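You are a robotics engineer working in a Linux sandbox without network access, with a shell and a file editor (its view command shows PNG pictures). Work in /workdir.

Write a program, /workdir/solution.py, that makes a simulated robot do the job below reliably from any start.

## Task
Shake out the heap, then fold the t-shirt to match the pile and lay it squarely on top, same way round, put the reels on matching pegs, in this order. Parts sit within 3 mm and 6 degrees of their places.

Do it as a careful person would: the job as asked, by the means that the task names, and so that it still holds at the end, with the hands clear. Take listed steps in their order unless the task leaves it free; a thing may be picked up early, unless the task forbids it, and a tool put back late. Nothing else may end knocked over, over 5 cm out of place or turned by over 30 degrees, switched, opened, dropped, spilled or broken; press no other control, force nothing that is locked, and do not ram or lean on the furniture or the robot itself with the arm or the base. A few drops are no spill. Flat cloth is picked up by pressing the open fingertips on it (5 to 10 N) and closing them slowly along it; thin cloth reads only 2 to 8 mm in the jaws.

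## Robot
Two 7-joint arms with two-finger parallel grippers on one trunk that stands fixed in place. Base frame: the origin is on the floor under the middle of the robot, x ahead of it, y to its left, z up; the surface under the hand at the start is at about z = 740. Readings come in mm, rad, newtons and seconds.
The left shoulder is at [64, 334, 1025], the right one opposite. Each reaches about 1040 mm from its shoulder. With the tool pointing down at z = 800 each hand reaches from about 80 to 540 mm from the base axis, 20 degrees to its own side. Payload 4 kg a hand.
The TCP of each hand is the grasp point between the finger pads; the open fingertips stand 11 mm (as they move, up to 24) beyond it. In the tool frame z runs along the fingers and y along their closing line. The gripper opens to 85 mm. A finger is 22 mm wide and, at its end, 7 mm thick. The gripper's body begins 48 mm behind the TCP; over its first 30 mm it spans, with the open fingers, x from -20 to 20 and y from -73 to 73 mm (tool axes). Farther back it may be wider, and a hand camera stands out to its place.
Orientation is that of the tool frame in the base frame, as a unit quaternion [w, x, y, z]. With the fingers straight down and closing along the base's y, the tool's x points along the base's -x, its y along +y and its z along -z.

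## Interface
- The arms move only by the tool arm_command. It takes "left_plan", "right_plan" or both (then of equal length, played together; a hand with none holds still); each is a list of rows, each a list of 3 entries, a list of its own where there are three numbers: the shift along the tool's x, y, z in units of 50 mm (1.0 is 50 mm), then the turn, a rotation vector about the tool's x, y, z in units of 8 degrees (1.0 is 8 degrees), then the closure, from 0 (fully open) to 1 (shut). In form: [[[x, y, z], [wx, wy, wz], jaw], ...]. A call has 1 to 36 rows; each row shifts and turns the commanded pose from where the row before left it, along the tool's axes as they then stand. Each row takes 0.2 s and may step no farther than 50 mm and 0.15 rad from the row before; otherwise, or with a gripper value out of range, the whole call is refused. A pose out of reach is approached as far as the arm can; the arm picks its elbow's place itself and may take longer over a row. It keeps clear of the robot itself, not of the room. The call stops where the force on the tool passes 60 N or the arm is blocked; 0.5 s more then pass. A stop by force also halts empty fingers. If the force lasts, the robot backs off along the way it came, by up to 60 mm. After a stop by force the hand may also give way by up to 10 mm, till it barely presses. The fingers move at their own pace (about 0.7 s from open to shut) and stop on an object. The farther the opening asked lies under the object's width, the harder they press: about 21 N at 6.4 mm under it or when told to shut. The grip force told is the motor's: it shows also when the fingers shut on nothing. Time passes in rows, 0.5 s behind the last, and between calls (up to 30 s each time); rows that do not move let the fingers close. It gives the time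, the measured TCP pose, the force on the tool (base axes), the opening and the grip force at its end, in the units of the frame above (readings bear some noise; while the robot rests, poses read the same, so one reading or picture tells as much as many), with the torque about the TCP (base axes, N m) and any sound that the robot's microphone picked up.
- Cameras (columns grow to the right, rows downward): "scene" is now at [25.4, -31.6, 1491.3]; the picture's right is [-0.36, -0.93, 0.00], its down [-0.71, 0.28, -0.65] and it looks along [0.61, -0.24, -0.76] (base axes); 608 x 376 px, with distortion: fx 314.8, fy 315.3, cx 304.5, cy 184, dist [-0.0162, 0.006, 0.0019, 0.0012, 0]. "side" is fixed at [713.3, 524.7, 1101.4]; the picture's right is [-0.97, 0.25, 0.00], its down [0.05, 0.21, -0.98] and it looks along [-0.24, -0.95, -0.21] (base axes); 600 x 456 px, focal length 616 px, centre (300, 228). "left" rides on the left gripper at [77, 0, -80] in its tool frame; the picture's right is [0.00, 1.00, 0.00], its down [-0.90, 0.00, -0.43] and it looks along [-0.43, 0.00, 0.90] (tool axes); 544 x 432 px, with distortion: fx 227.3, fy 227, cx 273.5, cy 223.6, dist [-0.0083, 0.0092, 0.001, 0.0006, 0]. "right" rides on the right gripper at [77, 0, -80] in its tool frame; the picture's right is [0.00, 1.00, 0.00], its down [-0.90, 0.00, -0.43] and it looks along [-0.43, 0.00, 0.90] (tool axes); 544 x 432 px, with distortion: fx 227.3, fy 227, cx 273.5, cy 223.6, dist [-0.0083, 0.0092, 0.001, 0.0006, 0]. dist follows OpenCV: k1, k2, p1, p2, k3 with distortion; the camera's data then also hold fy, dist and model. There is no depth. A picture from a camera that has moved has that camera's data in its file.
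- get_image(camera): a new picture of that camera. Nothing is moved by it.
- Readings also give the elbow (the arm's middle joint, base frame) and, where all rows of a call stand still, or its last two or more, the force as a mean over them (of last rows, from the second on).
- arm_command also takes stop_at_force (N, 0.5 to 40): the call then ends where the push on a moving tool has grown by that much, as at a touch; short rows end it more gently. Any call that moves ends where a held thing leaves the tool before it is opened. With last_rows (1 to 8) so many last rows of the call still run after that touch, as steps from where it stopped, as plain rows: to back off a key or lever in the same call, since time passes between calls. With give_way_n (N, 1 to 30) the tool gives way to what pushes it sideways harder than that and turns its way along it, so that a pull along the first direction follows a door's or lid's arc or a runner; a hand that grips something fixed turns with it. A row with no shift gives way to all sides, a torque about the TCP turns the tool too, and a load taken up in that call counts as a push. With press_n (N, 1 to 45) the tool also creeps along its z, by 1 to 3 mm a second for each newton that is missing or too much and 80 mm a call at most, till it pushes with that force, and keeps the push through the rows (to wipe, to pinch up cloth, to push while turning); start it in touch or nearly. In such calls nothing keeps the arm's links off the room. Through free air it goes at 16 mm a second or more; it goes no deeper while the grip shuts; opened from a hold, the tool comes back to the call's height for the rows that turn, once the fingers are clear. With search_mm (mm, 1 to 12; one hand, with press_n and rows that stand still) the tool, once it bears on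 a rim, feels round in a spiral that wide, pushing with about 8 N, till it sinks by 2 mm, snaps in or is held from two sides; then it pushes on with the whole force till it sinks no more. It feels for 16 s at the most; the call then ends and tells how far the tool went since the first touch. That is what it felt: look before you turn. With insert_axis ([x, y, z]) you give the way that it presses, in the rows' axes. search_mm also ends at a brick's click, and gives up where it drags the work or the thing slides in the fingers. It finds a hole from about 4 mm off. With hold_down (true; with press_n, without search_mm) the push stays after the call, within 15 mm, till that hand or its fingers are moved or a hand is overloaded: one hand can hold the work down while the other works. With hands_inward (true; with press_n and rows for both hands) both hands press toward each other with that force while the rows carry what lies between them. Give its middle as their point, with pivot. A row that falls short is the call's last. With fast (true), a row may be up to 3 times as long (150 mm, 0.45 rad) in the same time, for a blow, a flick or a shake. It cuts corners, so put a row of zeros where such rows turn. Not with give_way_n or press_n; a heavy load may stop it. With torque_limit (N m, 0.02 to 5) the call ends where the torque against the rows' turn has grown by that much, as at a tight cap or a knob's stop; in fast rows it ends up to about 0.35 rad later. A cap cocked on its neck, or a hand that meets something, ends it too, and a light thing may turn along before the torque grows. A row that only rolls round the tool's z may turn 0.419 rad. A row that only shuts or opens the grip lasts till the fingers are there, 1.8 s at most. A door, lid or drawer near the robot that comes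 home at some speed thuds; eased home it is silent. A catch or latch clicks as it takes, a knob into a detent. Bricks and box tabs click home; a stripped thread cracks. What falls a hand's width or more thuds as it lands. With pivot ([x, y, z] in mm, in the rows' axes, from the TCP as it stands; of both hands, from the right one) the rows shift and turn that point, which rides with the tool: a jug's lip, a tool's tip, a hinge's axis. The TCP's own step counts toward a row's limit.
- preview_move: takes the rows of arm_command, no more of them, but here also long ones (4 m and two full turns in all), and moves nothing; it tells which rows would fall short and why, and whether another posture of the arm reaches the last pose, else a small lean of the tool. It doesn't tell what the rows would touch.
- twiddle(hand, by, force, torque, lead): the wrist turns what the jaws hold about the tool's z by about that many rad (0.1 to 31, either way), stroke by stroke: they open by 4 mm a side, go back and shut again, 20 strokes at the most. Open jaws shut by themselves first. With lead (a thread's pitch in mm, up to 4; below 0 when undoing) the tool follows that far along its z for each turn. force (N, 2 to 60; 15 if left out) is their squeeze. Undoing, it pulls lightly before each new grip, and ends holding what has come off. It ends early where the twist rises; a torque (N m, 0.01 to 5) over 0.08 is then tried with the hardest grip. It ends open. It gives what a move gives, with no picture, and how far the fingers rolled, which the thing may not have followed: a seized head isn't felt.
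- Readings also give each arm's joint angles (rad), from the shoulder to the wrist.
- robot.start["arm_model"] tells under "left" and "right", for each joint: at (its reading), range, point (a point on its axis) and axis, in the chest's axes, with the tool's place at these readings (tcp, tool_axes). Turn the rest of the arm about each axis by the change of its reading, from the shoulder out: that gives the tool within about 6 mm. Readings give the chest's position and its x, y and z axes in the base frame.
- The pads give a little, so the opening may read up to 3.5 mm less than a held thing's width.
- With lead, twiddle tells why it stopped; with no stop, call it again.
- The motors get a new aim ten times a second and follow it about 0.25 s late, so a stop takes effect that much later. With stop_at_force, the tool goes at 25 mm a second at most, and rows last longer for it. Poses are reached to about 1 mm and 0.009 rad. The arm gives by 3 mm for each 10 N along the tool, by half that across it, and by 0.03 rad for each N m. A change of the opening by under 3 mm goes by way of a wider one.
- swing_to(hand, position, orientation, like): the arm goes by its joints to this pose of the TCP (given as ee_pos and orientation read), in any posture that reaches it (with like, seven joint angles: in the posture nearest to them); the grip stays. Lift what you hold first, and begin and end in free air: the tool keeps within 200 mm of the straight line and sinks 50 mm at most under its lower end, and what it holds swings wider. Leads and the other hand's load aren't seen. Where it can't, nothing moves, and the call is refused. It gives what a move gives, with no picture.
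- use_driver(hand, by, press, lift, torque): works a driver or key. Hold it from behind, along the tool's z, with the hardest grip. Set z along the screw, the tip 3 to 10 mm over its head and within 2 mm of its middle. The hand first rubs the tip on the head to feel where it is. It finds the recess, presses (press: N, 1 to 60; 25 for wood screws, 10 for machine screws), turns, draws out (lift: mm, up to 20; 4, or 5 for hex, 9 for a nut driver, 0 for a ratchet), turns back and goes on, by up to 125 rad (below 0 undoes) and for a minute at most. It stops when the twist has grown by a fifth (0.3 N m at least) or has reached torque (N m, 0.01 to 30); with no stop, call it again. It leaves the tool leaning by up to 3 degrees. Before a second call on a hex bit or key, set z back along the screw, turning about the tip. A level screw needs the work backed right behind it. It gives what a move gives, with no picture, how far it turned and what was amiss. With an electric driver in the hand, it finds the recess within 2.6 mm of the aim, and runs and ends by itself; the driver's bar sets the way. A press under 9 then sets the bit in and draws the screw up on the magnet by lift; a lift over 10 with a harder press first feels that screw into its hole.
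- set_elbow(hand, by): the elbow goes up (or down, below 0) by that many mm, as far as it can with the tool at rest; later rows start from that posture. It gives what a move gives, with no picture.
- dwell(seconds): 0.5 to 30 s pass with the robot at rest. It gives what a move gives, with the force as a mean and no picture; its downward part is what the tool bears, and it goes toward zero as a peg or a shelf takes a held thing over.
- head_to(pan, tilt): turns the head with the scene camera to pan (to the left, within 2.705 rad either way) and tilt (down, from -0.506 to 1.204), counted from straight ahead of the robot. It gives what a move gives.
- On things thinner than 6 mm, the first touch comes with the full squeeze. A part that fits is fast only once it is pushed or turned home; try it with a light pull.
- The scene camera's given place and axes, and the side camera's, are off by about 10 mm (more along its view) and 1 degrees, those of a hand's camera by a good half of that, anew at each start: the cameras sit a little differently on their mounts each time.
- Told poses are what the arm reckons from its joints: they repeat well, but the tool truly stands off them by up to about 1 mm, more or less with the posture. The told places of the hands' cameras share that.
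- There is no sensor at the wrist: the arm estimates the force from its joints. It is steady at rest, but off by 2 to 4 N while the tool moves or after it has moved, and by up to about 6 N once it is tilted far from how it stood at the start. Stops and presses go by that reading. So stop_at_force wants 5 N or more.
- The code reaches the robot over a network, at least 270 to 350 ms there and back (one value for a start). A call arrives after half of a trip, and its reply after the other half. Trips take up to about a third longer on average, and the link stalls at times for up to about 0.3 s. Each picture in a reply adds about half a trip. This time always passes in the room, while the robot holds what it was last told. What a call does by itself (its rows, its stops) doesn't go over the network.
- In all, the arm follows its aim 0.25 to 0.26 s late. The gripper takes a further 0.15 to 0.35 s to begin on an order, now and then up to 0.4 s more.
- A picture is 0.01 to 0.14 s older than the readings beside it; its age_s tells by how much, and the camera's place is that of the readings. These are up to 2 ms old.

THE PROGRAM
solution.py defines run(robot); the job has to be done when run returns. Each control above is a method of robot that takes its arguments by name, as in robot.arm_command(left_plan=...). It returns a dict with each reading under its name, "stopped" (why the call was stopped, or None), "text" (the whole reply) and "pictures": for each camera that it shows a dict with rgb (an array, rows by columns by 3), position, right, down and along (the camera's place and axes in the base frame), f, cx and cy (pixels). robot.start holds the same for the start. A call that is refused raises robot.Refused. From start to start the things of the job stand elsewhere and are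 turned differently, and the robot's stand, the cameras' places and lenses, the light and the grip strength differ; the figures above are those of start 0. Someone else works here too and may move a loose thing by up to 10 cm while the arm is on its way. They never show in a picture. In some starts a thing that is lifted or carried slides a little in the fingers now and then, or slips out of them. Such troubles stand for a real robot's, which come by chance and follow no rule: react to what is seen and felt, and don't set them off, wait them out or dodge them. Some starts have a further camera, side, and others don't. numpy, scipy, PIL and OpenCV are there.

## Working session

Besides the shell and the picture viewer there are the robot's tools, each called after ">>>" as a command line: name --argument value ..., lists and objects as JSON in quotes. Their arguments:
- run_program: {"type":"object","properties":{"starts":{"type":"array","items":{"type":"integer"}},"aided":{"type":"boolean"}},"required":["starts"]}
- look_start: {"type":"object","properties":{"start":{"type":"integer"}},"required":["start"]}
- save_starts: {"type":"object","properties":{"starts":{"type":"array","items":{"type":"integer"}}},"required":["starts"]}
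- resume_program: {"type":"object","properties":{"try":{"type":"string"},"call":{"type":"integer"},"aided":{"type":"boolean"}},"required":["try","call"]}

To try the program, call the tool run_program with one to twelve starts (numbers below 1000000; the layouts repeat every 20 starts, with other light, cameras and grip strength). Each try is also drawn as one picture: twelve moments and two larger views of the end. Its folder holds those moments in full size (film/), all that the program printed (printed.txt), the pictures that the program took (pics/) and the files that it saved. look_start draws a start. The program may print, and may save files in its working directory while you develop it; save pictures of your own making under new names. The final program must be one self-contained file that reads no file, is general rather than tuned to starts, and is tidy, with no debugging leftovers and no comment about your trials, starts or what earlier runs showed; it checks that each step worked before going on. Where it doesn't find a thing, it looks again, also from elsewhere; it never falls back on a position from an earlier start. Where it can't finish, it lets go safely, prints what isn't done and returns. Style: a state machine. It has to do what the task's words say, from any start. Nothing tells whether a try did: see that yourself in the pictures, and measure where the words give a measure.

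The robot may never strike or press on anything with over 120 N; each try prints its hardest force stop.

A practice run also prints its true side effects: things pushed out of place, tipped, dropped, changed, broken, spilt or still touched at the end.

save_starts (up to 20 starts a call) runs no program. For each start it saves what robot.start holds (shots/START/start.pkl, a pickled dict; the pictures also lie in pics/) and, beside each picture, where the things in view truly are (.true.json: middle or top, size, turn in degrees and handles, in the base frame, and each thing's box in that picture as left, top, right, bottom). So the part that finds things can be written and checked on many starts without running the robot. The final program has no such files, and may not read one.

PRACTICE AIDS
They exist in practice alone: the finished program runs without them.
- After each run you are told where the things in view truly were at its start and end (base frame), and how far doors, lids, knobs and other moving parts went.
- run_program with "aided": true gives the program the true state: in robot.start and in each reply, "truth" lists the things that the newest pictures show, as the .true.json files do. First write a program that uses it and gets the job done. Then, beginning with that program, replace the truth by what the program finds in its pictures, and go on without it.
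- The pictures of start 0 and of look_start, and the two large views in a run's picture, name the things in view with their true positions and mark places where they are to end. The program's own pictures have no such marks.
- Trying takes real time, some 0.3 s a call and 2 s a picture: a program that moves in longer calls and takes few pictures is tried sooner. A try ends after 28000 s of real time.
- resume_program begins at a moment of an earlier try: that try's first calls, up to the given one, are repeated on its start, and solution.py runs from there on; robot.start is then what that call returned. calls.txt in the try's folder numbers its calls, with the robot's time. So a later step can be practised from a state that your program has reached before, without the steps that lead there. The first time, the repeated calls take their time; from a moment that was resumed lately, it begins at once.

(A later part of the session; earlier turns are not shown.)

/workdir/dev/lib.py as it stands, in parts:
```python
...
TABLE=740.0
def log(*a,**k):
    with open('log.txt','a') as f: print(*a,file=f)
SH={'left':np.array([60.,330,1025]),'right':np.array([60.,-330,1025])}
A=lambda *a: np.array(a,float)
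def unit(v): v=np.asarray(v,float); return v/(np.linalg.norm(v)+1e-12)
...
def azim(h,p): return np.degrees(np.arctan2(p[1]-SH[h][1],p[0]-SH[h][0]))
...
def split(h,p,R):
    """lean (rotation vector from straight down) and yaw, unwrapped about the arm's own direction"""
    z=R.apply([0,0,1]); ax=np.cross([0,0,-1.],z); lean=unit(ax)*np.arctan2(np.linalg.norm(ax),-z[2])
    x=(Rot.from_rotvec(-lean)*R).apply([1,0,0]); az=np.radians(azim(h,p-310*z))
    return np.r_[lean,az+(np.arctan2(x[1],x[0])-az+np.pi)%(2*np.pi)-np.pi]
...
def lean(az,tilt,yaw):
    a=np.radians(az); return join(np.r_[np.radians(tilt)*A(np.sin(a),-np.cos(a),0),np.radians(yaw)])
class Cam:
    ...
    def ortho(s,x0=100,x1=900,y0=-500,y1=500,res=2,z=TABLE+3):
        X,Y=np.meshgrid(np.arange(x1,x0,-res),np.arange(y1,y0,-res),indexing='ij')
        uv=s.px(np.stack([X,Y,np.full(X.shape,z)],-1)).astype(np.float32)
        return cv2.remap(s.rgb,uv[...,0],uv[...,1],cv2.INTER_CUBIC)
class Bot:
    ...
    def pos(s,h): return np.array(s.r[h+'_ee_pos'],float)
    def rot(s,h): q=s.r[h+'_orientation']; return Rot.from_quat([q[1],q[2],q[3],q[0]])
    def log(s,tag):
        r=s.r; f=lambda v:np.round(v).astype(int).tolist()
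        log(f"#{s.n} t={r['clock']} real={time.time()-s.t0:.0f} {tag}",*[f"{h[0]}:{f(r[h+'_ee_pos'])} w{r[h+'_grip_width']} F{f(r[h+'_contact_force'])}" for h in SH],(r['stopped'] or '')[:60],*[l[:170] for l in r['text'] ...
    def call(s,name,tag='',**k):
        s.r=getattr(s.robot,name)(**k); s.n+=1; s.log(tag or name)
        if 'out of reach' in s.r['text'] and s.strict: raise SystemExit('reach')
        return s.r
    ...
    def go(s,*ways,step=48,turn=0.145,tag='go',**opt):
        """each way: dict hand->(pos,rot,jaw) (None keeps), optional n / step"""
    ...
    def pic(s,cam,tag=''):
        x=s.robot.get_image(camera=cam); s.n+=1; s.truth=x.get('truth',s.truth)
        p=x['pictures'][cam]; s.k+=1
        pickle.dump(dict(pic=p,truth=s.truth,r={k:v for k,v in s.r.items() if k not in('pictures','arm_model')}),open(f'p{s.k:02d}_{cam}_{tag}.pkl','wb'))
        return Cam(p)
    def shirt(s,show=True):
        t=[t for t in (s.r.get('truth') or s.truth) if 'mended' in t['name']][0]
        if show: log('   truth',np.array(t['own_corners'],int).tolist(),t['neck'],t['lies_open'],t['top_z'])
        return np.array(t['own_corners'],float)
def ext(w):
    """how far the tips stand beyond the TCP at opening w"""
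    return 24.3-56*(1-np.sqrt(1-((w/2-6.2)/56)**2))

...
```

View /workdir/v/a.png

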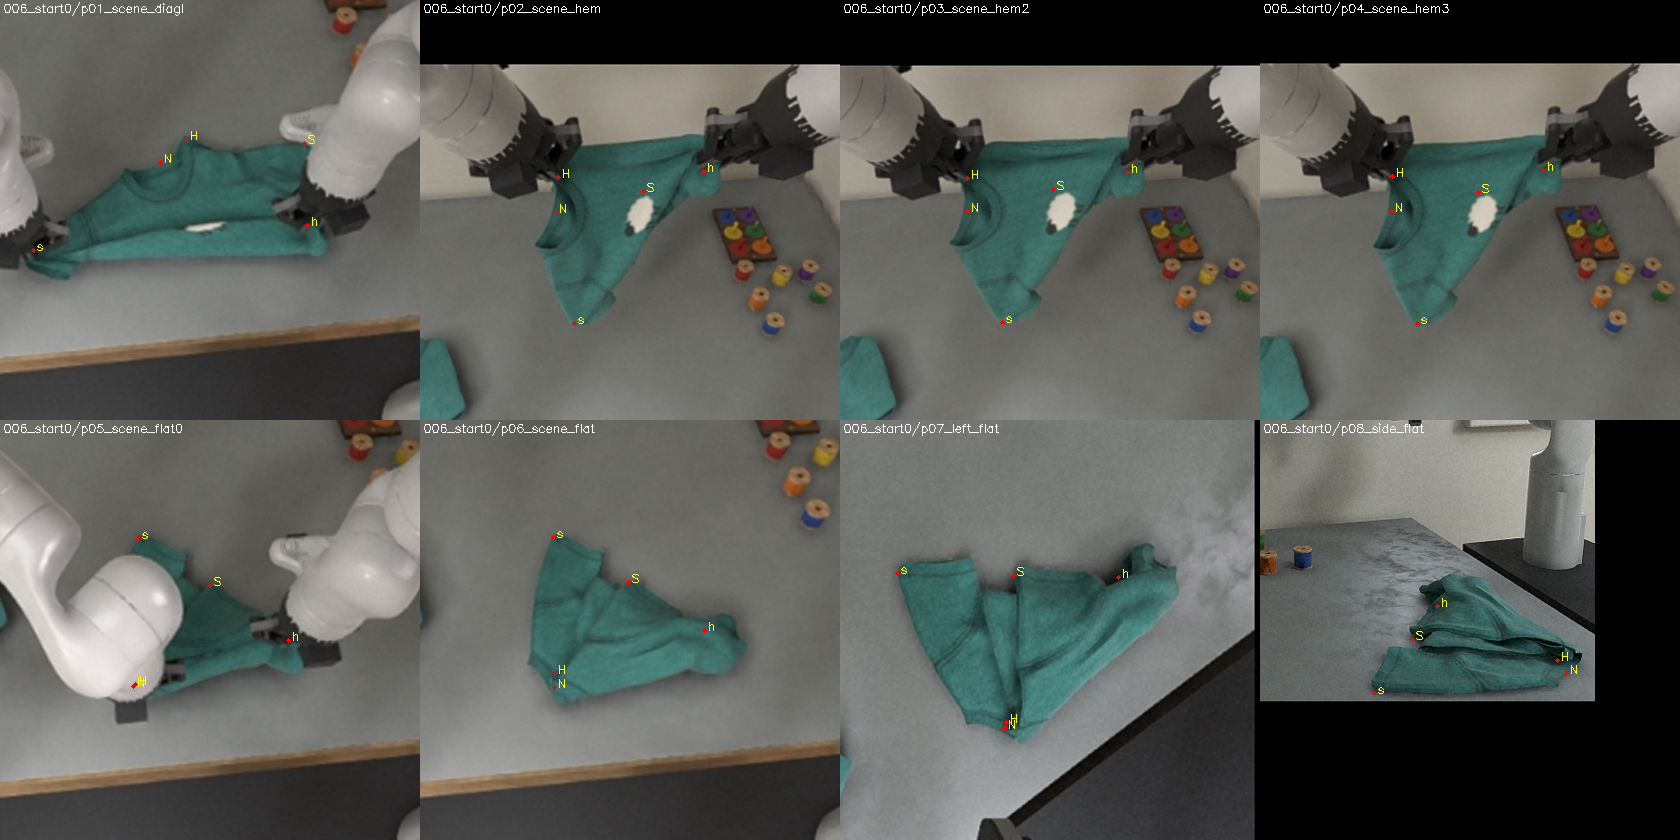

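```bash
cd /workdir; cat >> dev/lib.py <<'E'

def tilt_for(h,p):
    d=np.hypot(*(np.asarray(p)[:2]-SH[h][:2])); dz=p[2]-SH[h][2]
    for t in sorted(range(-40,96,2),key=abs):
        wr,wz=d-310*np.sin(np.radians(t)),dz+310*np.cos(np.radians(t)); r=np.hypot(wr,wz)
        if 300<r<712:
            fore=np.degrees(np.arctan2(wz,wr)-np.arccos((r*r+314**2-421**2)/(2*r*314)))
            if abs(fore-(t-90))<106: return t
    return 90
def at(h,p,yaw=None,jaw=None,tilt=None):
    p=np.array(p,float); az=azim(h,p)
    return (p,lean(az,tilt_for(h,p) if tilt is None else tilt,az if yaw is None else yaw),jaw)
def yaw_for(h,p,close_az):
    az=azim(h,p); return az+((close_az+90-az+90)%180-90)
def yaw_now(b,h): return np.degrees(split(h,b.pos(h),b.rot(h))[3])
def heading(d): return np.degrees(np.arctan2(d[1],d[0]))
X1,Y1,RES=900,520,2.0
def to_xy(rc): rc=np.asarray(rc,float); return np.stack([X1-rc[...,0]*RES,Y1-rc[...,1]*RES],-1)
def to_rc(xy): xy=np.asarray(xy,float); return np.stack([(X1-xy[...,0])/RES,(Y1-xy[...,1])/RES],-1)
def teal(rgb):
    f=cv2.GaussianBlur(rgb.astype(np.float32),(0,0),0.8)+4; r,g,b=f[...,0],f[...,1],f[...,2]
    return ((g-r)/(g+r)>0.21)&(b>0.68*g)&(b<1.2*g)&(g>22)
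def cloth_mask(cam,z=TABLE+4,skip=None):
    o=cam.ortho(160,X1,-520,Y1,RES,z); m=teal(o).astype(np.uint8)
    if skip is not None: m[skip>0]=0
    m=cv2.morphologyEx(m,cv2.MORPH_OPEN,np.ones((3,3),np.uint8))
    return m
def blobs(m,least=2500):
    cs,_=cv2.findContours(m,cv2.RETR_EXTERNAL,cv2.CHAIN_APPROX_NONE)
    return [to_xy(c[:,0,::-1]) for c in sorted(cs,key=cv2.contourArea,reverse=True) if cv2.contourArea(c)*RES*RES>least]
def fill(polys,grow=0):
    m=np.zeros((int((X1-160)/RES),int((Y1+520)/RES)),np.uint8)
    for p in polys: cv2.fillPoly(m,[np.round(to_rc(p)[:,::-1]*8).astype(np.int32)],1,shift=3)
    return cv2.dilate(m,cv2.getStructuringElement(cv2.MORPH_ELLIPSE,(2*int(grow/RES)+1,)*2)) if grow else m
def pinch2(b,tg,w=45,mode=0):
    """tg: hand->(xy,close_az)"""
    j=1-w/85; ps={h:at(h,A(*p,TABLE+ext(w)),yaw_for(h,p,c)) for h,(p,c) in tg.items()}
    ps={h:(A(*tg[h][0],TABLE)-v[1].apply([0,0,ext(w)]),v[1]) for h,v in ps.items()}
    up=lambda dz,jaw=None:{h:(v[0]+A(0,0,dz),v[1],jaw) for h,v in ps.items()}
    b.go(up(70,j),dict(up(18),n=2),step=110,turn=0.35,fast=True,tag='over')
    for h in tg: b.go({h:up(-3)[h],'n':3},stop_at_force=6,tag='touch')
    if mode==0: b.go(dict({h:(b.pos(h)+A(0,0,1),None,1.0) for h in tg},n=1),dict({h:() for h in tg},n=1),tag='close')
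    elif mode==1: b.go(dict({h:(None,None,1.0) for h in tg},n=2),press_n=7,tag='close')
    else: b.go(dict({h:(None,None,1.0) for h in tg},n=3,ramp=1),press_n=7,tag='close')
E
cat > solution.py <<'E'
import sys,re; sys.path.insert(0,'/workdir/dev')
from lib import *
FAST=dict(step=120,turn=0.38,fast=True)
def calib(b,S):
    c=np.mean([t['centre'] for t in b.truth if 'reel' in t['name']],0)[:2]
    b.go({L:at(L,(400,0,1030),40),R:at(R,(*c,980),-140)},**FAST); b.pic(R,'c0')
    b.go({L:at(L,(400,200,1030),0),R:at(R,(*(c+(40,0)),890),-100)},**FAST); b.pic(R,'c1')
    b.go({R:at(R,(*(c+(-30,0)),900),-15,tilt=25)},**FAST); b.pic(R,'c2')
    b.go({R:at(R,(*(c+(40,0)),890),70)},**FAST); b.pic(R,'c3')
    b.go({R:at(R,(720,-450,900),-10)},**FAST); b.pic(R,'b0')
    b.go({R:at(R,(770,-450,850),-10,tilt=24)},**FAST); b.pic(R,'b1')
    b.go({R:at(R,(740,-450,850),170,tilt=14)},**FAST); b.pic(R,'b2')
    b.go({R:at(R,(300,-560,1050),-40)},**FAST)
    for pan,tilt in((-0.2,0.95),(-0.9,0.6),(0,1.1)):
        b.call('head_to',pan=pan,tilt=tilt); b.pic('scene','c')
    b.go({L:at(L,(470,-300,930),-60,tilt=35)},**FAST); b.pic(L,'c0')
    b.go({L:at(L,(480,-330,900),30,tilt=35)},**FAST); b.pic(L,'c1')
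    b.go({L:at(L,(480,-330,900),-150,tilt=35)},**FAST); b.pic(L,'c2')
    pc=[t['centre'] for t in b.truth if 'folded' in t['name']]; pc=pc[0] if pc else (550,300)
    b.go({L:at(L,(450,0,1000),-40)},{L:at(L,(pc[0],pc[1],960),0)},**FAST); b.pic(L,'pile0')
    b.go({L:at(L,(pc[0],pc[1],900),90)},**FAST); b.pic(L,'pile1')
    if S%2:
        b.go({L:at(L,(400,0,900),0)},**FAST)
        b.go({L:(None,None,0.5)},tag='one row half'); b.go({L:(None,None,1.0)},tag='one row shut'); b.go({L:(None,None,0.5),'n':3},tag='3 rows half')
        b.go({L:(None,None,1.0),'n':4,'ramp':1},tag='ramp still'); b.go({L:(b.pos(L)+A(0,0,4),None,0.5),'n':4,'ramp':1},tag='ramp 1mm'); b.go({L:(b.pos(L)+A(0,0,12),None,1.0),'n':4,'ramp':1},tag='ramp 3mm')
    else:
        for w in (85,60,45,20,0):
            b.go({L:at(L,(350,0,TABLE+ext(w)+10),0,1-w/85)},{L:(),'n':2}); b.go({L:(A(350,0,TABLE+ext(w)-6),),'n':8},stop_at_force=6,tag='touch %d'%w); b.call('dwell',seconds=0.5)
def run(robot):
    S=int(re.search(r'start(\d+)',os.getcwd()).group(1))
    b=Bot(robot); b.strict=False
    if S>=12: return calib(b,S)
    across=90*(S//2%2); mode=S%3
    b.go({L:at(L,(330,480,1000)),R:at(R,(330,-480,1000))},**FAST); b.call('head_to',pan=-0.1,tilt=1.0)
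    bl=blobs(cloth_mask(b.pic('scene','heap'))); heap=min(bl[:2],key=lambda c:c[:,1].mean()); skip=fill([max(bl[:2],key=lambda c:c[:,1].mean())],12)
    c=heap.mean(0)+A(-25,0)+(S//4)*A(15,25)
    b.go({R:at(R,(*c,900),20+40*(S//4))},{R:(A(*c,795),)},**FAST); b.go({R:(None,None,1.0),'n':2})
    def strip(h,a,e,top):
        y=yaw_now(b,h); p=b.pos(h)
        b.go({h:at(h,(p[0],p[1],p[2]+120),y)},{h:at(h,(*a,top))},step=80,turn=0.25,fast=True,tag='lift'); p=b.pos(h)
        b.go(*[{h:(p+A(0,0,dz),),'n':1} for dz in (70,70,-50,-50,70,70,-50,-50,0)],step=140,fast=True,tag='shake'); b.shirt()
        b.go(*[{h:at(h,(*(a+(e-a)*t),top+(800-top)*min(1,t/0.9)))} for t in (0.3,0.6,0.9,1)],tag='glide'); b.shirt()
    def tip(h,o,tag):
        hp=b.pos(o)[:2]; d=unit(b.start-hp)
        P=np.vstack(blobs(cloth_mask(b.pic('scene',tag),skip=skip),1500)); P=P[np.abs((P-hp)@A(-d[1],d[0]))<200]; p=P[np.argmax((P-hp)@d)]
        b.go({h:at(h,(*(p+20*d),TABLE+170),yaw_for(h,p,heading(d)+90),0.3)},**FAST)
        m=cloth_mask(b.pic(h,tag),skip=skip); P=np.vstack(blobs(m,1500)); P=P[np.linalg.norm(P-p,axis=1)<110]; p=P[np.argmax(np.linalg.norm(P-hp,axis=1))]
        Q=to_xy(np.argwhere(m)); n=unit(Q[np.linalg.norm(Q-p,axis=1)<40].mean(0)-p)
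        log('tip',p,n); pinch2(b,{h:(p+n*(17 if across else 10),heading(n)+across)},45,mode); b.shirt(); b.pic(h,tag+'g')
    def free(hs,far=True):
        b.go({**{h:(None,None,0.45) for h in hs},'n':1},{h:(b.pos(h)+A(0,0,70),) for h in hs},*([{h:at(h,(330,480 if h==L else -480,1000)) for h in hs}] if far else []),**FAST)
    b.start=A(600,20); strip(R,b.start,A(330,-270),1130); tip(L,R,'tip1'); free([R])
    b.start=A(620,-260); strip(L,b.start,A(260,110),1250); tip(R,L,'tip2')
    def spread(gap,hang,tag,x_end=260):
        yl,yr=yaw_now(b,L),yaw_now(b,R); z=TABLE+hang+40
        two=lambda x,z,g:{L:at(L,(x,-100+g/2,z),yl),R:at(R,(x,-100-g/2,z),yr)}
        b.go({h:at(h,b.pos(h)+A(0,0,130),yaw_now(b,h)) for h in SH},two(540,z,gap),step=70,turn=0.22,fast=True,tag='up'); b.shirt()
        b.go(two(540,z,gap+140),stop_at_force=5,tag='stretch'); g=np.linalg.norm(b.pos(L)-b.pos(R))-22; log('gap',g)
        b.go(dict(two(540,z,g),n=1),*[dict(two(540+dx,z+dz,g),n=1) for dx,dz in ((0,50),(0,50),(0,-30),(0,-30),(60,50),(60,50),(-20,0),(-20,0),(40,0))],step=140,turn=0.43,fast=True,tag='shake'); b.shirt(); b.pic('scene',tag+'hang')
        b.go(two(600,z-20,g),two(450,TABLE+hang*0.55,g),two(x_end+40,790,g),two(x_end,775,g),tag='lay'); b.shirt()
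        free([L,R]); C=b.shirt(); m=cloth_mask(b.pic('scene',tag),skip=skip); c=blobs(m)[0]
        b.go({L:at(L,(c[:,0].mean(),c[:,1].mean(),1060),0,0)},**FAST); m2=cloth_mask(b.pic(L,tag),skip=skip)
        return C,blobs(m2)[0],m2
    C,P,m=spread(340,300,'diag')
    N=np.array([t for t in b.truth if 'mended' in t['name']][0]['neck'])[:2]
    dist=lambda p:np.linalg.norm(P-p[:2],axis=1).min(); Q=to_xy(np.argwhere(m))
    if np.linalg.norm(C[0]-C[1])>230 and max(dist(C[0]),dist(C[1]))<15: pts=[C[0,:2],C[1,:2]]; gap=200
    else:
        nrm=unit(N-(C[2,:2]+C[3,:2])/2); pts=[N+0.5*(C[k,:2]-N)+nrm*25 for k in (2,3)]; gap=170
    pts=sorted([P[np.argmin(np.linalg.norm(P-p,axis=1))] for p in pts],key=lambda p:-p[1]); tg={}
    for h,p in zip((L,R),pts):
        n=unit(Q[np.linalg.norm(Q-p,axis=1)<40].mean(0)-p); tg[h]=(p+n*(17 if across else 10),heading(n)+across)
    log('regrasp',tg); b.go({h:at(h,(*tg[h][0],900),yaw_for(h,*tg[h])) for h in SH},**FAST); pinch2(b,tg,45,mode); b.shirt()
    spread(gap,390,'flat',240)
E
python3 -c "
import sys; sys.path.insert(0,'dev')
from lib import *
import solution
for p in [(620,-260,1250),(260,110,800),(600,-100,1170),(240,0,775),(240,-300,775),(835,-450,790),(600,-260,760)]: print(p,tilt_for(L,p),tilt_for(R,p))
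for i in range(20):
    d=pickle.load(open(f'shots/{i}/start.pkl','rb')); print([ (c.mean(0).astype(int).tolist(),len(c)) for c in blobs(cloth_mask(Cam(d['pictures']['scene'])))])
"
```

```text
(620, -260, 1250) 52 16
(260, 110, 800) 0 0
(600, -100, 1170) 24 8
(240, 0, 775) 0 0
(240, -300, 775) 0 -22
(835, -450, 790) 90 16
(600, -260, 760) 18 0
[([430, 290], 307), ([561, -110], 370)]
[([452, 306], 323), ([580, -102], 375)]
[([572, 261], 329), ([592, -161], 317)]
[([506, 292], 325), ([562, -100], 361)]
[([445, 299], 322), ([555, -109], 326)]
[([645, 286], 293), ([557, -135], 299)]
[([424, 281], 303), ([577, -125], 326)]
[([467, 262], 309), ([576, -139], 331)]
[([580, -119], 346), ([680, 368], 377)]
[([572, 373], 327), ([566, -122], 306)]
[([467, 282], 410), ([552, -138], 425)]
[([579, 352], 320), ([576, -110], 493)]
[([676, 340], 369), ([570, -130], 341)]
[([563, 331], 436), ([594, -142], 455)]
[([571, 358], 309), ([553, -106], 360)]
[([641, 328], 552), ([520, -74], 204), ([538, -145], 240)]
[([561, -132], 398), ([665, 329], 354)]
[([412, 282], 414)]
[([571, 309], 315), ([587, -120], 330)]
[([626, 378], 322), ([553, -117], 333)]
```

```bash
cd /workdir; cat >> dev/lib.py <<'E'
def chroma(rgb,ref=None):
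    f=np.log(cv2.GaussianBlur(rgb.astype(np.float32),(0,0),0.8)+6)
    c=np.stack([f[...,1]-f[...,0],f[...,1]-f[...,2]],-1)
    s=c[::3,::3][(rgb[::3,::3].max(-1)>55)&(np.abs(c[::3,::3]).max(-1)<0.3)]
    return c-np.median(s,0)
def teal(rgb):
    c=chroma(rgb); return (c[...,0]>0.33)&(np.abs(c[...,1]-0.13*c[...,0])<0.1+0.2*c[...,0])
E
cat > dev/t.py <<'E'
import sys; sys.path.insert(0,'dev')
from lib import *
for i in range(20):
    d=pickle.load(open(f'shots/{i}/start.pkl','rb')); out=[]
    for cam in ('scene','left'):
        o=Cam(d['pictures'][cam]).ortho(160,X1,-380,Y1,RES); c=chroma(o); m=cv2.erode(teal(o).astype(np.uint8),np.ones((7,7)))>0
        out.append(np.round(np.percentile(c[m],[5,50,95],axis=0).T,2).tolist())
    print(i,out,[ (c.mean(0).astype(int).tolist(),len(c)) for c in blobs(cloth_mask(Cam(d['pictures']['scene'])))])
E
python3 dev/t.py | sed 's/\(\.[0-9][0-9]\)[0-9]*/\1/g'
```

```text
0 [[[0.43, 0.49, 0.55], [-0.01, 0.01, 0.04]], [[0.41, 0.48, 0.57], [-0.01, 0.01, 0.04]]] [([431, 289], 310), ([560, -110], 325)]
1 [[[0.43, 0.49, 0.57], [-0.0, 0.01, 0.04]], [[0.39, 0.47, 0.56], [0.0, 0.01, 0.04]]] [([452, 305], 324), ([582, -102], 380)]
2 [[[0.42, 0.48, 0.56], [0.0, 0.02, 0.05]], [[0.41, 0.47, 0.56], [-0.0, 0.01, 0.05]]] [([572, 261], 317), ([593, -162], 311)]
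3 [[[0.43, 0.49, 0.56], [-0.02, 0.01, 0.05]], [[0.44, 0.5, 0.57], [-0.01, 0.01, 0.05]]] [([505, 292], 324), ([561, -98], 323)]
4 [[[0.43, 0.49, 0.56], [0.0, 0.02, 0.04]], [[0.42, 0.48, 0.56], [0.0, 0.02, 0.04]]] [([445, 299], 323), ([558, -107], 336)]
5 [[[0.41, 0.48, 0.58], [-0.0, 0.02, 0.04]], [[0.4, 0.49, 0.55], [0.01, 0.02, 0.04]]] [([643, 286], 292), ([557, -134], 298)]
6 [[[0.43, 0.49, 0.55], [0.0, 0.02, 0.04]], [[0.41, 0.48, 0.55], [0.01, 0.02, 0.04]]] [([424, 280], 307), ([575, -124], 300)]
7 [[[0.43, 0.49, 0.55], [0.01, 0.02, 0.04]], [[0.4, 0.47, 0.55], [0.0, 0.02, 0.04]]] [([462, 265], 281), ([580, -131], 354)]
8 [[[0.39, 0.46, 0.57], [-0.0, 0.03, 0.06]], [[0.36, 0.44, 0.57], [-0.0, 0.03, 0.06]]] [([692, 378], 312), ([583, -123], 307)]
9 [[[0.41, 0.48, 0.57], [0.0, 0.02, 0.05]], [[0.38, 0.45, 0.55], [0.01, 0.02, 0.04]]] [([570, 368], 310), ([567, -123], 300)]
10 [[[0.43, 0.48, 0.54], [0.01, 0.02, 0.04]], [[0.4, 0.47, 0.56], [0.01, 0.02, 0.05]]] [([454, 278], 312), ([552, -130], 312)]
11 [[[0.44, 0.5, 0.56], [-0.03, -0.01, 0.04]], [[0.43, 0.49, 0.56], [-0.03, -0.0, 0.04]]] [([578, 354], 312), ([578, -99], 339)]
12 [[[0.4, 0.47, 0.56], [0.01, 0.02, 0.04]], [[0.38, 0.48, 0.57], [0.01, 0.02, 0.04]]] [([671, 344], 319), ([569, -131], 316)]
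13 [[[0.41, 0.48, 0.55], [0.0, 0.02, 0.04]], [[0.38, 0.46, 0.55], [0.01, 0.02, 0.04]]] [([565, 346], 320), ([594, -133], 370)]
14 [[[0.42, 0.49, 0.56], [-0.0, 0.01, 0.04]], [[0.39, 0.46, 0.56], [-0.0, 0.01, 0.05]]] [([571, 357], 308), ([553, -106], 335)]
15 [[[0.4, 0.47, 0.58], [-0.01, 0.02, 0.05]], [[0.39, 0.48, 0.58], [-0.01, 0.02, 0.04]]] [([621, 324], 299), ([529, -103], 314)]
16 [[[0.4, 0.48, 0.55], [0.0, 0.02, 0.03]], [[0.39, 0.47, 0.56], [0.0, 0.02, 0.04]]] [([677, 331], 301), ([562, -128], 332)]
17 [[[0.44, 0.51, 0.57], [-0.04, -0.01, 0.05]], [[0.43, 0.52, 0.57], [-0.04, -0.0, 0.05]]] [([440, 283], 312), ([560, -121], 311)]
18 [[[0.41, 0.48, 0.55], [-0.0, 0.01, 0.04]], [[0.4, 0.47, 0.57], [0.0, 0.02, 0.05]]] [([571, 308], 300), ([586, -119], 312)]
19 [[[0.41, 0.47, 0.55], [-0.0, 0.01, 0.04]], [[0.4, 0.53, 0.58], [0.01, 0.03, 0.05]]] [([621, 378], 300), ([554, -117], 310)]
```

>>> run_program --starts '[0,1,2,3,4,5,6,7,12,15,17,19]' --aided true

```text
start 0: the program ran to its end; ended at 107 s after 49 calls; force stops 0; side effects: none; picture: runs/007_start0/film.png
truly, at the start (base frame, mm): mended teal t-shirt middle [557.0, -112.0, 773.0], its own corners (two of the hem, then the upper outer ends) [[459.0, -138.0, 742.0], [550.0, -150.0, 742.0], [630.0, -179.0, 743.0], [516.0, -44.0, 744.0]], the middle of its top edge [659.0, -78.0, 749.0], 22% lying open; blue darning wool reel middle [502.0, -425.0, 758.0], turned -102.0 degrees; green darning wool reel middle [568.0, -550.0, 758.0], turned -92.0 degrees; orange darning wool reel middle [568.0, -418.0, 758.0], turned -93.0 degrees; purple darning wool reel middle [633.0, -549.0, 758.0], turned -72.0 degrees; red darning wool reel middle [646.0, -410.0, 758.0], turned -92.0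 degrees; yellow darning wool reel middle [625.0, -487.0, 758.0], turned -106.0 degrees
truly, at the end (base frame, mm): mended teal t-shirt middle [358.0, -107.0, 747.0], its own corners (two of the hem, then the upper outer ends) [[543.0, -260.0, 750.0], [540.0, -8.0, 743.0], [256.0, 83.0, 743.0], [326.0, -181.0, 754.0]], the middle of its top edge [267.0, -90.0, 759.0], 76% lying open; blue darning wool reel middle [502.0, -425.0, 758.0], turned -102.0 degrees; green darning wool reel middle [568.0, -550.0, 758.0], turned -92.0 degrees; orange darning wool reel middle [568.0, -418.0, 758.0], turned -93.0 degrees; purple darning wool reel middle [633.0, -549.0, 758.0], turned -72.0 degrees; red darning wool reel middle [646.0, -410.0, 758.0], turned -92.0 degrees; yellow darning wool reel middle [625.0, -487.0, 758.0], turned -106.0 degrees

start 1: the program ran to its end; ended at 113 s after 49 calls; force stops 0; side effects: none; picture: runs/007_start1/film.png
truly, at the start (base frame, mm): mended teal t-shirt middle [563.0, -127.0, 773.0], its own corners (two of the hem, then the upper outer ends) [[661.0, -102.0, 742.0], [570.0, -90.0, 742.0], [490.0, -60.0, 743.0], [604.0, -196.0, 744.0]], the middle of its top edge [461.0, -161.0, 749.0], 22% lying open; blue darning wool reel middle [424.0, -401.0, 758.0], turned -63.0 degrees; green darning wool reel middle [495.0, -527.0, 758.0], turned -101.0 degrees; orange darning wool reel middle [495.0, -420.0, 758.0], turned -69.0 degrees; purple darning wool reel middle [686.0, -569.0, 758.0], turned -106.0 degrees; red darning wool reel middle [559.0, -434.0, 758.0], turned -112.0 degrees; yellow darning wool reel middle [638.0, -421.0, 758.0], turned -108.0 degrees; folded teal t-shirt middle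 [437.0, 274.0, 770.0], turned -86.0 degrees; folded teal t-shirt middle [443.0, 280.0, 750.0], turned -89.0 degrees
truly, at the end (base frame, mm): mended teal t-shirt middle [336.0, -148.0, 750.0], its own corners (two of the hem, then the upper outer ends) [[488.0, -247.0, 742.0], [547.0, -100.0, 748.0], [362.0, 9.0, 741.0], [285.0, -166.0, 741.0]], the middle of its top edge [205.0, -88.0, 753.0], 63% lying open; blue darning wool reel middle [424.0, -401.0, 758.0], turned -63.0 degrees; green darning wool reel middle [495.0, -527.0, 758.0], turned -101.0 degrees; orange darning wool reel middle [495.0, -420.0, 758.0], turned -69.0 degrees; purple darning wool reel middle [686.0, -569.0, 758.0], turned -106.0 degrees; red darning wool reel middle [559.0, -434.0, 758.0], turned -112.0 degrees; yellow darning wool reel middle [638.0, -421.0, 758.0], turned -108.0 degrees; folded teal t-shirt middle [437.0, 274.0, 770.0], turned -86.0 degrees; folded teal t-shirt middle [443.0, 280.0, 750.0], turned -89.0 degrees

start 2: the program ran to its end; ended at 123 s after 49 calls; force stops 0; side effects: none; picture: runs/007_start2/film.png
truly, at the start (base frame, mm): mended teal t-shirt middle [563.0, -127.0, 773.0], its own corners (two of the hem, then the upper outer ends) [[661.0, -102.0, 742.0], [570.0, -90.0, 742.0], [490.0, -60.0, 743.0], [604.0, -196.0, 744.0]], the middle of its top edge [461.0, -161.0, 749.0], 22% lying open; blue darning wool reel middle [505.0, -396.0, 758.0], turned -80.0 degrees; green darning wool reel middle [512.0, -489.0, 758.0], turned -51.0 degrees; orange darning wool reel middle [569.0, -403.0, 758.0], turned -104.0 degrees; purple darning wool reel middle [656.0, -566.0, 758.0], turned -67.0 degrees; red darning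 wool reel middle [633.0, -426.0, 758.0], turned -87.0 degrees; yellow darning wool reel middle [724.0, -553.0, 758.0], turned -88.0 degrees
truly, at the end (base frame, mm): mended teal t-shirt middle [344.0, -83.0, 747.0], its own corners (two of the hem, then the upper outer ends) [[521.0, 68.0, 743.0], [519.0, -203.0, 742.0], [333.0, -217.0, 744.0], [340.0, 13.0, 758.0]], the middle of its top edge [278.0, -105.0, 751.0], 65% lying open; blue darning wool reel middle [505.0, -396.0, 758.0], turned -80.0 degrees; green darning wool reel middle [512.0, -489.0, 758.0], turned -51.0 degrees; orange darning wool reel middle [569.0, -403.0, 758.0], turned -104.0 degrees; purple darning wool reel middle [656.0, -566.0, 758.0], turned -67.0 degrees; red darning wool reel middle [633.0, -426.0, 758.0], turned -87.0 degrees; yellow darning wool reel middle [724.0, -553.0, 758.0], turned -88.0 degrees

start 3: the program ran to its end; ended at 109 s after 49 calls; force stops 0; side effects: none; picture: runs/007_start3/film.png
truly, at the start (base frame, mm): mended teal t-shirt middle [557.0, -112.0, 773.0], its own corners (two of the hem, then the upper outer ends) [[459.0, -138.0, 742.0], [550.0, -150.0, 742.0], [630.0, -179.0, 743.0], [516.0, -44.0, 744.0]], the middle of its top edge [659.0, -78.0, 749.0], 22% lying open; blue darning wool reel middle [469.0, -415.0, 758.0], turned -122.0 degrees; green darning wool reel middle [522.0, -476.0, 758.0], turned -91.0 degrees; orange darning wool reel middle [540.0, -415.0, 758.0], turned -123.0 degrees; purple darning wool reel middle [663.0, -536.0, 758.0], turned -98.0 degrees; red darning wool reel middle [620.0, -413.0, 758.0], turned -96.0 degrees; yellow darning wool reel middle [736.0, -554.0, 758.0],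 turned -70.0 degrees; folded teal t-shirt middle [496.0, 260.0, 770.0], turned -97.0 degrees; folded teal t-shirt middle [501.0, 265.0, 750.0], turned -100.0 degrees
truly, at the end (base frame, mm): mended teal t-shirt middle [340.0, -125.0, 750.0], its own corners (two of the hem, then the upper outer ends) [[491.0, -253.0, 743.0], [527.0, -31.0, 751.0], [350.0, 16.0, 750.0], [332.0, -179.0, 757.0]], the middle of its top edge [266.0, -103.0, 755.0], 60% lying open; blue darning wool reel middle [469.0, -415.0, 758.0], turned -122.0 degrees; green darning wool reel middle [522.0, -476.0, 758.0], turned -91.0 degrees; orange darning wool reel middle [540.0, -415.0, 758.0], turned -123.0 degrees; purple darning wool reel middle [663.0, -536.0, 758.0], turned -98.0 degrees; red darning wool reel middle [620.0, -413.0, 758.0], turned -96.0 degrees; yellow darning wool reel middle [736.0, -554.0, 758.0], turned -70.0 degrees

start 4: the program ran to its end; ended at 109 s after 49 calls; force stops 1, the hardest at 60 N; side effects: none; picture: runs/007_start4/film.png
truly, at the start (base frame, mm): mended teal t-shirt middle [557.0, -112.0, 773.0], its own corners (two of the hem, then the upper outer ends) [[459.0, -138.0, 742.0], [550.0, -150.0, 742.0], [630.0, -179.0, 743.0], [516.0, -44.0, 744.0]], the middle of its top edge [659.0, -78.0, 749.0], 22% lying open; blue darning wool reel middle [435.0, -399.0, 758.0], turned -110.0 degrees; green darning wool reel middle [541.0, -550.0, 758.0], turned -61.0 degrees; orange darning wool reel middle [542.0, -403.0, 758.0], turned -71.0 degrees; purple darning wool reel middle [635.0, -544.0, 758.0], turned -111.0 degrees; red darning wool reel middle [630.0, -415.0, 758.0], turned -103.0 degrees; yellow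 darning wool reel middle [588.0, -480.0, 758.0], turned -77.0 degrees
truly, at the end (base frame, mm): mended teal t-shirt middle [463.0, -79.0, 752.0], its own corners (two of the hem, then the upper outer ends) [[603.0, -223.0, 742.0], [568.0, -3.0, 741.0], [356.0, -17.0, 758.0], [368.0, -208.0, 749.0]], the middle of its top edge [459.0, -19.0, 766.0], 53% lying open; blue darning wool reel middle [435.0, -399.0, 758.0], turned -110.0 degrees; green darning wool reel middle [541.0, -550.0, 758.0], turned -61.0 degrees; orange darning wool reel middle [542.0, -403.0, 758.0], turned -71.0 degrees; purple darning wool reel middle [635.0, -544.0, 758.0], turned -111.0 degrees; red darning wool reel middle [630.0, -415.0, 758.0], turned -103.0 degrees; yellow darning wool reel middle [588.0, -480.0, 758.0], turned -77.0 degrees

start 5: the program ran to its end; ended at 114 s after 49 calls; force stops 0; side effects: none; picture: runs/007_start5/film.png
truly, at the start (base frame, mm): mended teal t-shirt middle [563.0, -128.0, 773.0], its own corners (two of the hem, then the upper outer ends) [[661.0, -102.0, 742.0], [570.0, -90.0, 742.0], [490.0, -61.0, 743.0], [604.0, -196.0, 744.0]], the middle of its top edge [461.0, -162.0, 749.0], 22% lying open; blue darning wool reel middle [465.0, -398.0, 758.0], turned -69.0 degrees; green darning wool reel middle [581.0, -541.0, 758.0], turned -63.0 degrees; orange darning wool reel middle [586.0, -430.0, 758.0], turned -92.0 degrees; purple darning wool reel middle [682.0, -566.0, 758.0], turned -113.0 degrees; red darning wool reel middle [641.0, -408.0, 758.0], turned -80.0 degrees; yellow darning wool reel middle [532.0, -436.0, 758.0], turned -102.0 degrees
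truly, at the end (base frame, mm): mended teal t-shirt middle [358.0, -89.0, 748.0], its own corners (two of the hem, then the upper outer ends) [[519.0, 44.0, 742.0], [532.0, -179.0, 743.0], [326.0, -238.0, 741.0], [289.0, 73.0, 741.0]], the middle of its top edge [233.0, -93.0, 760.0], 74% lying open; blue darning wool reel middle [465.0, -398.0, 758.0], turned -69.0 degrees; green darning wool reel middle [581.0, -541.0, 758.0], turned -63.0 degrees; orange darning wool reel middle [586.0, -430.0, 758.0], turned -92.0 degrees; purple darning wool reel middle [682.0, -566.0, 758.0], turned -113.0 degrees; red darning wool reel middle [641.0, -408.0, 758.0], turned -80.0 degrees; yellow darning wool reel middle [532.0, -436.0, 758.0], turned -102.0 degrees

start 6: the program ran to its end; ended at 114 s after 49 calls; force stops 0; side effects: none; picture: runs/007_start6/film.png
truly, at the start (base frame, mm): mended teal t-shirt middle [563.0, -128.0, 773.0], its own corners (two of the hem, then the upper outer ends) [[661.0, -102.0, 742.0], [570.0, -90.0, 742.0], [490.0, -61.0, 743.0], [604.0, -196.0, 744.0]], the middle of its top edge [461.0, -162.0, 749.0], 22% lying open; blue darning wool reel middle [440.0, -404.0, 758.0], turned -66.0 degrees; green darning wool reel middle [575.0, -545.0, 758.0], turned -113.0 degrees; orange darning wool reel middle [502.0, -404.0, 758.0], turned -103.0 degrees; purple darning wool reel middle [482.0, -475.0, 758.0], turned -124.0 degrees; red darning wool reel middle [587.0, -408.0, 758.0], turned -84.0 degrees; yellow darning wool reel middle [643.0, -520.0, 758.0], turned -84.0 degrees
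truly, at the end (base frame, mm): mended teal t-shirt middle [576.0, -227.0, 765.0], its own corners (two of the hem, then the upper outer ends) [[556.0, -178.0, 741.0], [572.0, -259.0, 742.0], [641.0, -214.0, 741.0], [478.0, -228.0, 741.0]], the middle of its top edge [614.0, -243.0, 804.0], 24% lying open; blue darning wool reel middle [440.0, -404.0, 758.0], turned -66.0 degrees; green darning wool reel middle [575.0, -545.0, 758.0], turned -113.0 degrees; orange darning wool reel middle [502.0, -404.0, 758.0], turned -103.0 degrees; purple darning wool reel middle [482.0, -475.0, 758.0], turned -124.0 degrees; red darning wool reel middle [587.0, -408.0, 758.0], turned -84.0 degrees; yellow darning wool reel middle [643.0, -520.0, 758.0], turned -84.0 degrees; folded teal t-shirt middle [438.0, 273.0, 770.0], turned -82.0 degrees; folded teal t-shirt middle [429.0, 299.0, 750.0], turned -79.0 degrees

start 7: the program ran to its end; ended at 127 s after 49 calls; force stops 0; side effects: none; picture: runs/007_start7/film.png
truly, at the start (base frame, mm): mended teal t-shirt middle [563.0, -127.0, 773.0], its own corners (two of the hem, then the upper outer ends) [[661.0, -102.0, 742.0], [570.0, -90.0, 742.0], [490.0, -60.0, 743.0], [604.0, -196.0, 744.0]], the middle of its top edge [461.0, -161.0, 749.0], 22% lying open; blue darning wool reel middle [495.0, -404.0, 758.0], turned -85.0 degrees; green darning wool reel middle [542.0, -533.0, 758.0], turned -97.0 degrees; orange darning wool reel middle [570.0, -417.0, 758.0], turned -95.0 degrees; purple darning wool reel middle [666.0, -541.0, 758.0], turned -105.0 degrees; red darning wool reel middle [649.0, -427.0, 758.0], turned -93.0 degrees; yellow darning wool reel middle [601.0, -512.0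, 758.0], turned -112.0 degrees; folded teal t-shirt middle [441.0, 268.0, 770.0], turned -120.0 degrees; folded teal t-shirt middle [443.0, 272.0, 750.0], turned -122.0 degrees
truly, at the end (base frame, mm): mended teal t-shirt middle [339.0, -120.0, 747.0], its own corners (two of the hem, then the upper outer ends) [[523.0, -8.0, 742.0], [507.0, -229.0, 742.0], [328.0, -196.0, 765.0], [342.0, -18.0, 757.0]], the middle of its top edge [261.0, -98.0, 751.0], 65% lying open; blue darning wool reel middle [495.0, -404.0, 758.0], turned -85.0 degrees; green darning wool reel middle [542.0, -533.0, 758.0], turned -97.0 degrees; orange darning wool reel middle [570.0, -417.0, 758.0], turned -95.0 degrees; purple darning wool reel middle [666.0, -541.0, 758.0], turned -105.0 degrees; red darning wool reel middle [649.0, -427.0, 758.0], turned -93.0 degrees; yellow darning wool reel middle [601.0, -512.0, 758.0], turned -112.0 degrees

start 12: the program ran to its end; ended at 68 s after 46 calls; force stops 0; side effects: none; picture: runs/007_start12/film.png
truly, at the start (base frame, mm): mended teal t-shirt middle [557.0, -112.0, 773.0], its own corners (two of the hem, then the upper outer ends) [[459.0, -138.0, 742.0], [550.0, -150.0, 742.0], [630.0, -179.0, 743.0], [516.0, -44.0, 744.0]], the middle of its top edge [659.0, -78.0, 749.0], 22% lying open; blue darning wool reel middle [500.0, -414.0, 758.0], turned -110.0 degrees; green darning wool reel middle [633.0, -567.0, 758.0], turned -72.0 degrees; orange darning wool reel middle [562.0, -413.0, 758.0], turned -104.0 degrees; purple darning wool reel middle [574.0, -509.0, 758.0], turned -103.0 degrees; red darning wool reel middle [638.0, -427.0, 758.0], turned -87.0 degrees; yellow darning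 wool reel middle [748.0, -552.0, 758.0], turned -72.0 degrees
truly, at the end (base frame, mm): mended teal t-shirt middle [557.0, -112.0, 773.0], its own corners (two of the hem, then the upper outer ends) [[459.0, -138.0, 742.0], [550.0, -150.0, 742.0], [630.0, -179.0, 743.0], [516.0, -44.0, 744.0]], the middle of its top edge [659.0, -78.0, 749.0], 22% lying open; blue darning wool reel middle [500.0, -414.0, 758.0], turned -110.0 degrees; green darning wool reel middle [633.0, -567.0, 758.0], turned -72.0 degrees; orange darning wool reel middle [562.0, -413.0, 758.0], turned -104.0 degrees; purple darning wool reel middle [574.0, -509.0, 758.0], turned -103.0 degrees; red darning wool reel middle [638.0, -427.0, 758.0], turned -87.0 degrees; yellow darning wool reel middle [748.0, -552.0, 758.0], turned -72.0 degrees

start 15: the program ran to its end; ended at 55 s after 38 calls; force stops 0; side effects: none; picture: runs/007_start15/film.png
truly, at the start (base frame, mm): mended teal t-shirt middle [557.0, -112.0, 773.0], its own corners (two of the hem, then the upper outer ends) [[459.0, -138.0, 742.0], [550.0, -150.0, 742.0], [630.0, -179.0, 743.0], [516.0, -44.0, 744.0]], the middle of its top edge [659.0, -78.0, 749.0], 22% lying open; blue darning wool reel middle [459.0, -426.0, 758.0], turned -103.0 degrees; green darning wool reel middle [589.0, -576.0, 758.0], turned -58.0 degrees; orange darning wool reel middle [534.0, -413.0, 758.0], turned -93.0 degrees; purple darning wool reel middle [539.0, -500.0, 758.0], turned -72.0 degrees; red darning wool reel middle [636.0, -419.0, 758.0], turned -71.0 degrees; yellow darning wool reel middle [645.0, -509.0, 758.0], turned -88.0 degrees
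truly, at the end (base frame, mm): mended teal t-shirt middle [557.0, -112.0, 773.0], its own corners (two of the hem, then the upper outer ends) [[459.0, -138.0, 742.0], [550.0, -150.0, 742.0], [630.0, -179.0, 743.0], [516.0, -44.0, 744.0]], the middle of its top edge [659.0, -78.0, 749.0], 22% lying open; blue darning wool reel middle [459.0, -426.0, 758.0], turned -103.0 degrees; green darning wool reel middle [589.0, -576.0, 758.0], turned -58.0 degrees; orange darning wool reel middle [534.0, -413.0, 758.0], turned -93.0 degrees; purple darning wool reel middle [539.0, -500.0, 758.0], turned -72.0 degrees; red darning wool reel middle [636.0, -419.0, 758.0], turned -71.0 degrees; yellow darning wool reel middle [645.0, -509.0, 758.0], turned -88.0 degrees; folded teal t-shirt middle [623.0, 299.0, 770.0], turned -55.0 degrees; folded teal t-shirt middle [623.0, 303.0, 750.0], turned -57.0 degrees

start 17: the program ran to its end; ended at 58 s after 38 calls; force stops 0; side effects: none; picture: runs/007_start17/film.png
truly, at the start (base frame, mm): mended teal t-shirt middle [557.0, -112.0, 773.0], its own corners (two of the hem, then the upper outer ends) [[459.0, -138.0, 742.0], [550.0, -150.0, 742.0], [630.0, -179.0, 743.0], [516.0, -44.0, 744.0]], the middle of its top edge [659.0, -78.0, 749.0], 22% lying open; blue darning wool reel middle [492.0, -426.0, 758.0], turned -103.0 degrees; green darning wool reel middle [571.0, -541.0, 758.0], turned -120.0 degrees; orange darning wool reel middle [576.0, -399.0, 758.0], turned -94.0 degrees; purple darning wool reel middle [576.0, -469.0, 758.0], turned -105.0 degrees; red darning wool reel middle [637.0, -397.0, 758.0], turned -87.0 degrees; yellow darning wool reel middle [638.0, -466.0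, 758.0], turned -116.0 degrees
truly, at the end (base frame, mm): mended teal t-shirt middle [557.0, -112.0, 773.0], its own corners (two of the hem, then the upper outer ends) [[459.0, -138.0, 742.0], [550.0, -150.0, 742.0], [630.0, -179.0, 743.0], [516.0, -44.0, 744.0]], the middle of its top edge [659.0, -78.0, 749.0], 22% lying open; blue darning wool reel middle [492.0, -426.0, 758.0], turned -103.0 degrees; green darning wool reel middle [571.0, -541.0, 758.0], turned -120.0 degrees; orange darning wool reel middle [576.0, -399.0, 758.0], turned -94.0 degrees; purple darning wool reel middle [576.0, -469.0, 758.0], turned -105.0 degrees; red darning wool reel middle [637.0, -397.0, 758.0], turned -87.0 degrees; yellow darning wool reel middle [638.0, -466.0, 758.0], turned -116.0 degrees; folded teal t-shirt middle [426.0, 277.0, 770.0], turned -67.0 degrees; folded teal t-shirt middle [428.0, 288.0, 750.0], turned -69.0 degrees

start 19: the program ran to its end; ended at 56 s after 38 calls; force stops 0; side effects: none; picture: runs/007_start19/film.png
truly, at the start (base frame, mm): mended teal t-shirt middle [557.0, -112.0, 773.0], its own corners (two of the hem, then the upper outer ends) [[459.0, -138.0, 742.0], [550.0, -150.0, 742.0], [630.0, -179.0, 743.0], [516.0, -44.0, 744.0]], the middle of its top edge [659.0, -78.0, 749.0], 22% lying open; blue darning wool reel middle [462.0, -403.0, 758.0], turned -101.0 degrees; green darning wool reel middle [466.0, -488.0, 758.0], turned -106.0 degrees; orange darning wool reel middle [541.0, -404.0, 758.0], turned -113.0 degrees; purple darning wool reel middle [569.0, -502.0, 758.0], turned -91.0 degrees; red darning wool reel middle [605.0, -403.0, 758.0], turned -106.0 degrees; yellow darning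 wool reel middle [637.0, -484.0, 758.0], turned -101.0 degrees
truly, at the end (base frame, mm): mended teal t-shirt middle [557.0, -112.0, 773.0], its own corners (two of the hem, then the upper outer ends) [[459.0, -138.0, 742.0], [550.0, -150.0, 742.0], [630.0, -179.0, 743.0], [516.0, -44.0, 744.0]], the middle of its top edge [659.0, -78.0, 749.0], 22% lying open; blue darning wool reel middle [462.0, -403.0, 758.0], turned -101.0 degrees; green darning wool reel middle [466.0, -488.0, 758.0], turned -106.0 degrees; orange darning wool reel middle [541.0, -404.0, 758.0], turned -113.0 degrees; purple darning wool reel middle [569.0, -502.0, 758.0], turned -91.0 degrees; red darning wool reel middle [605.0, -403.0, 758.0], turned -106.0 degrees; yellow darning wool reel middle [637.0, -484.0, 758.0], turned -101.0 degrees
```

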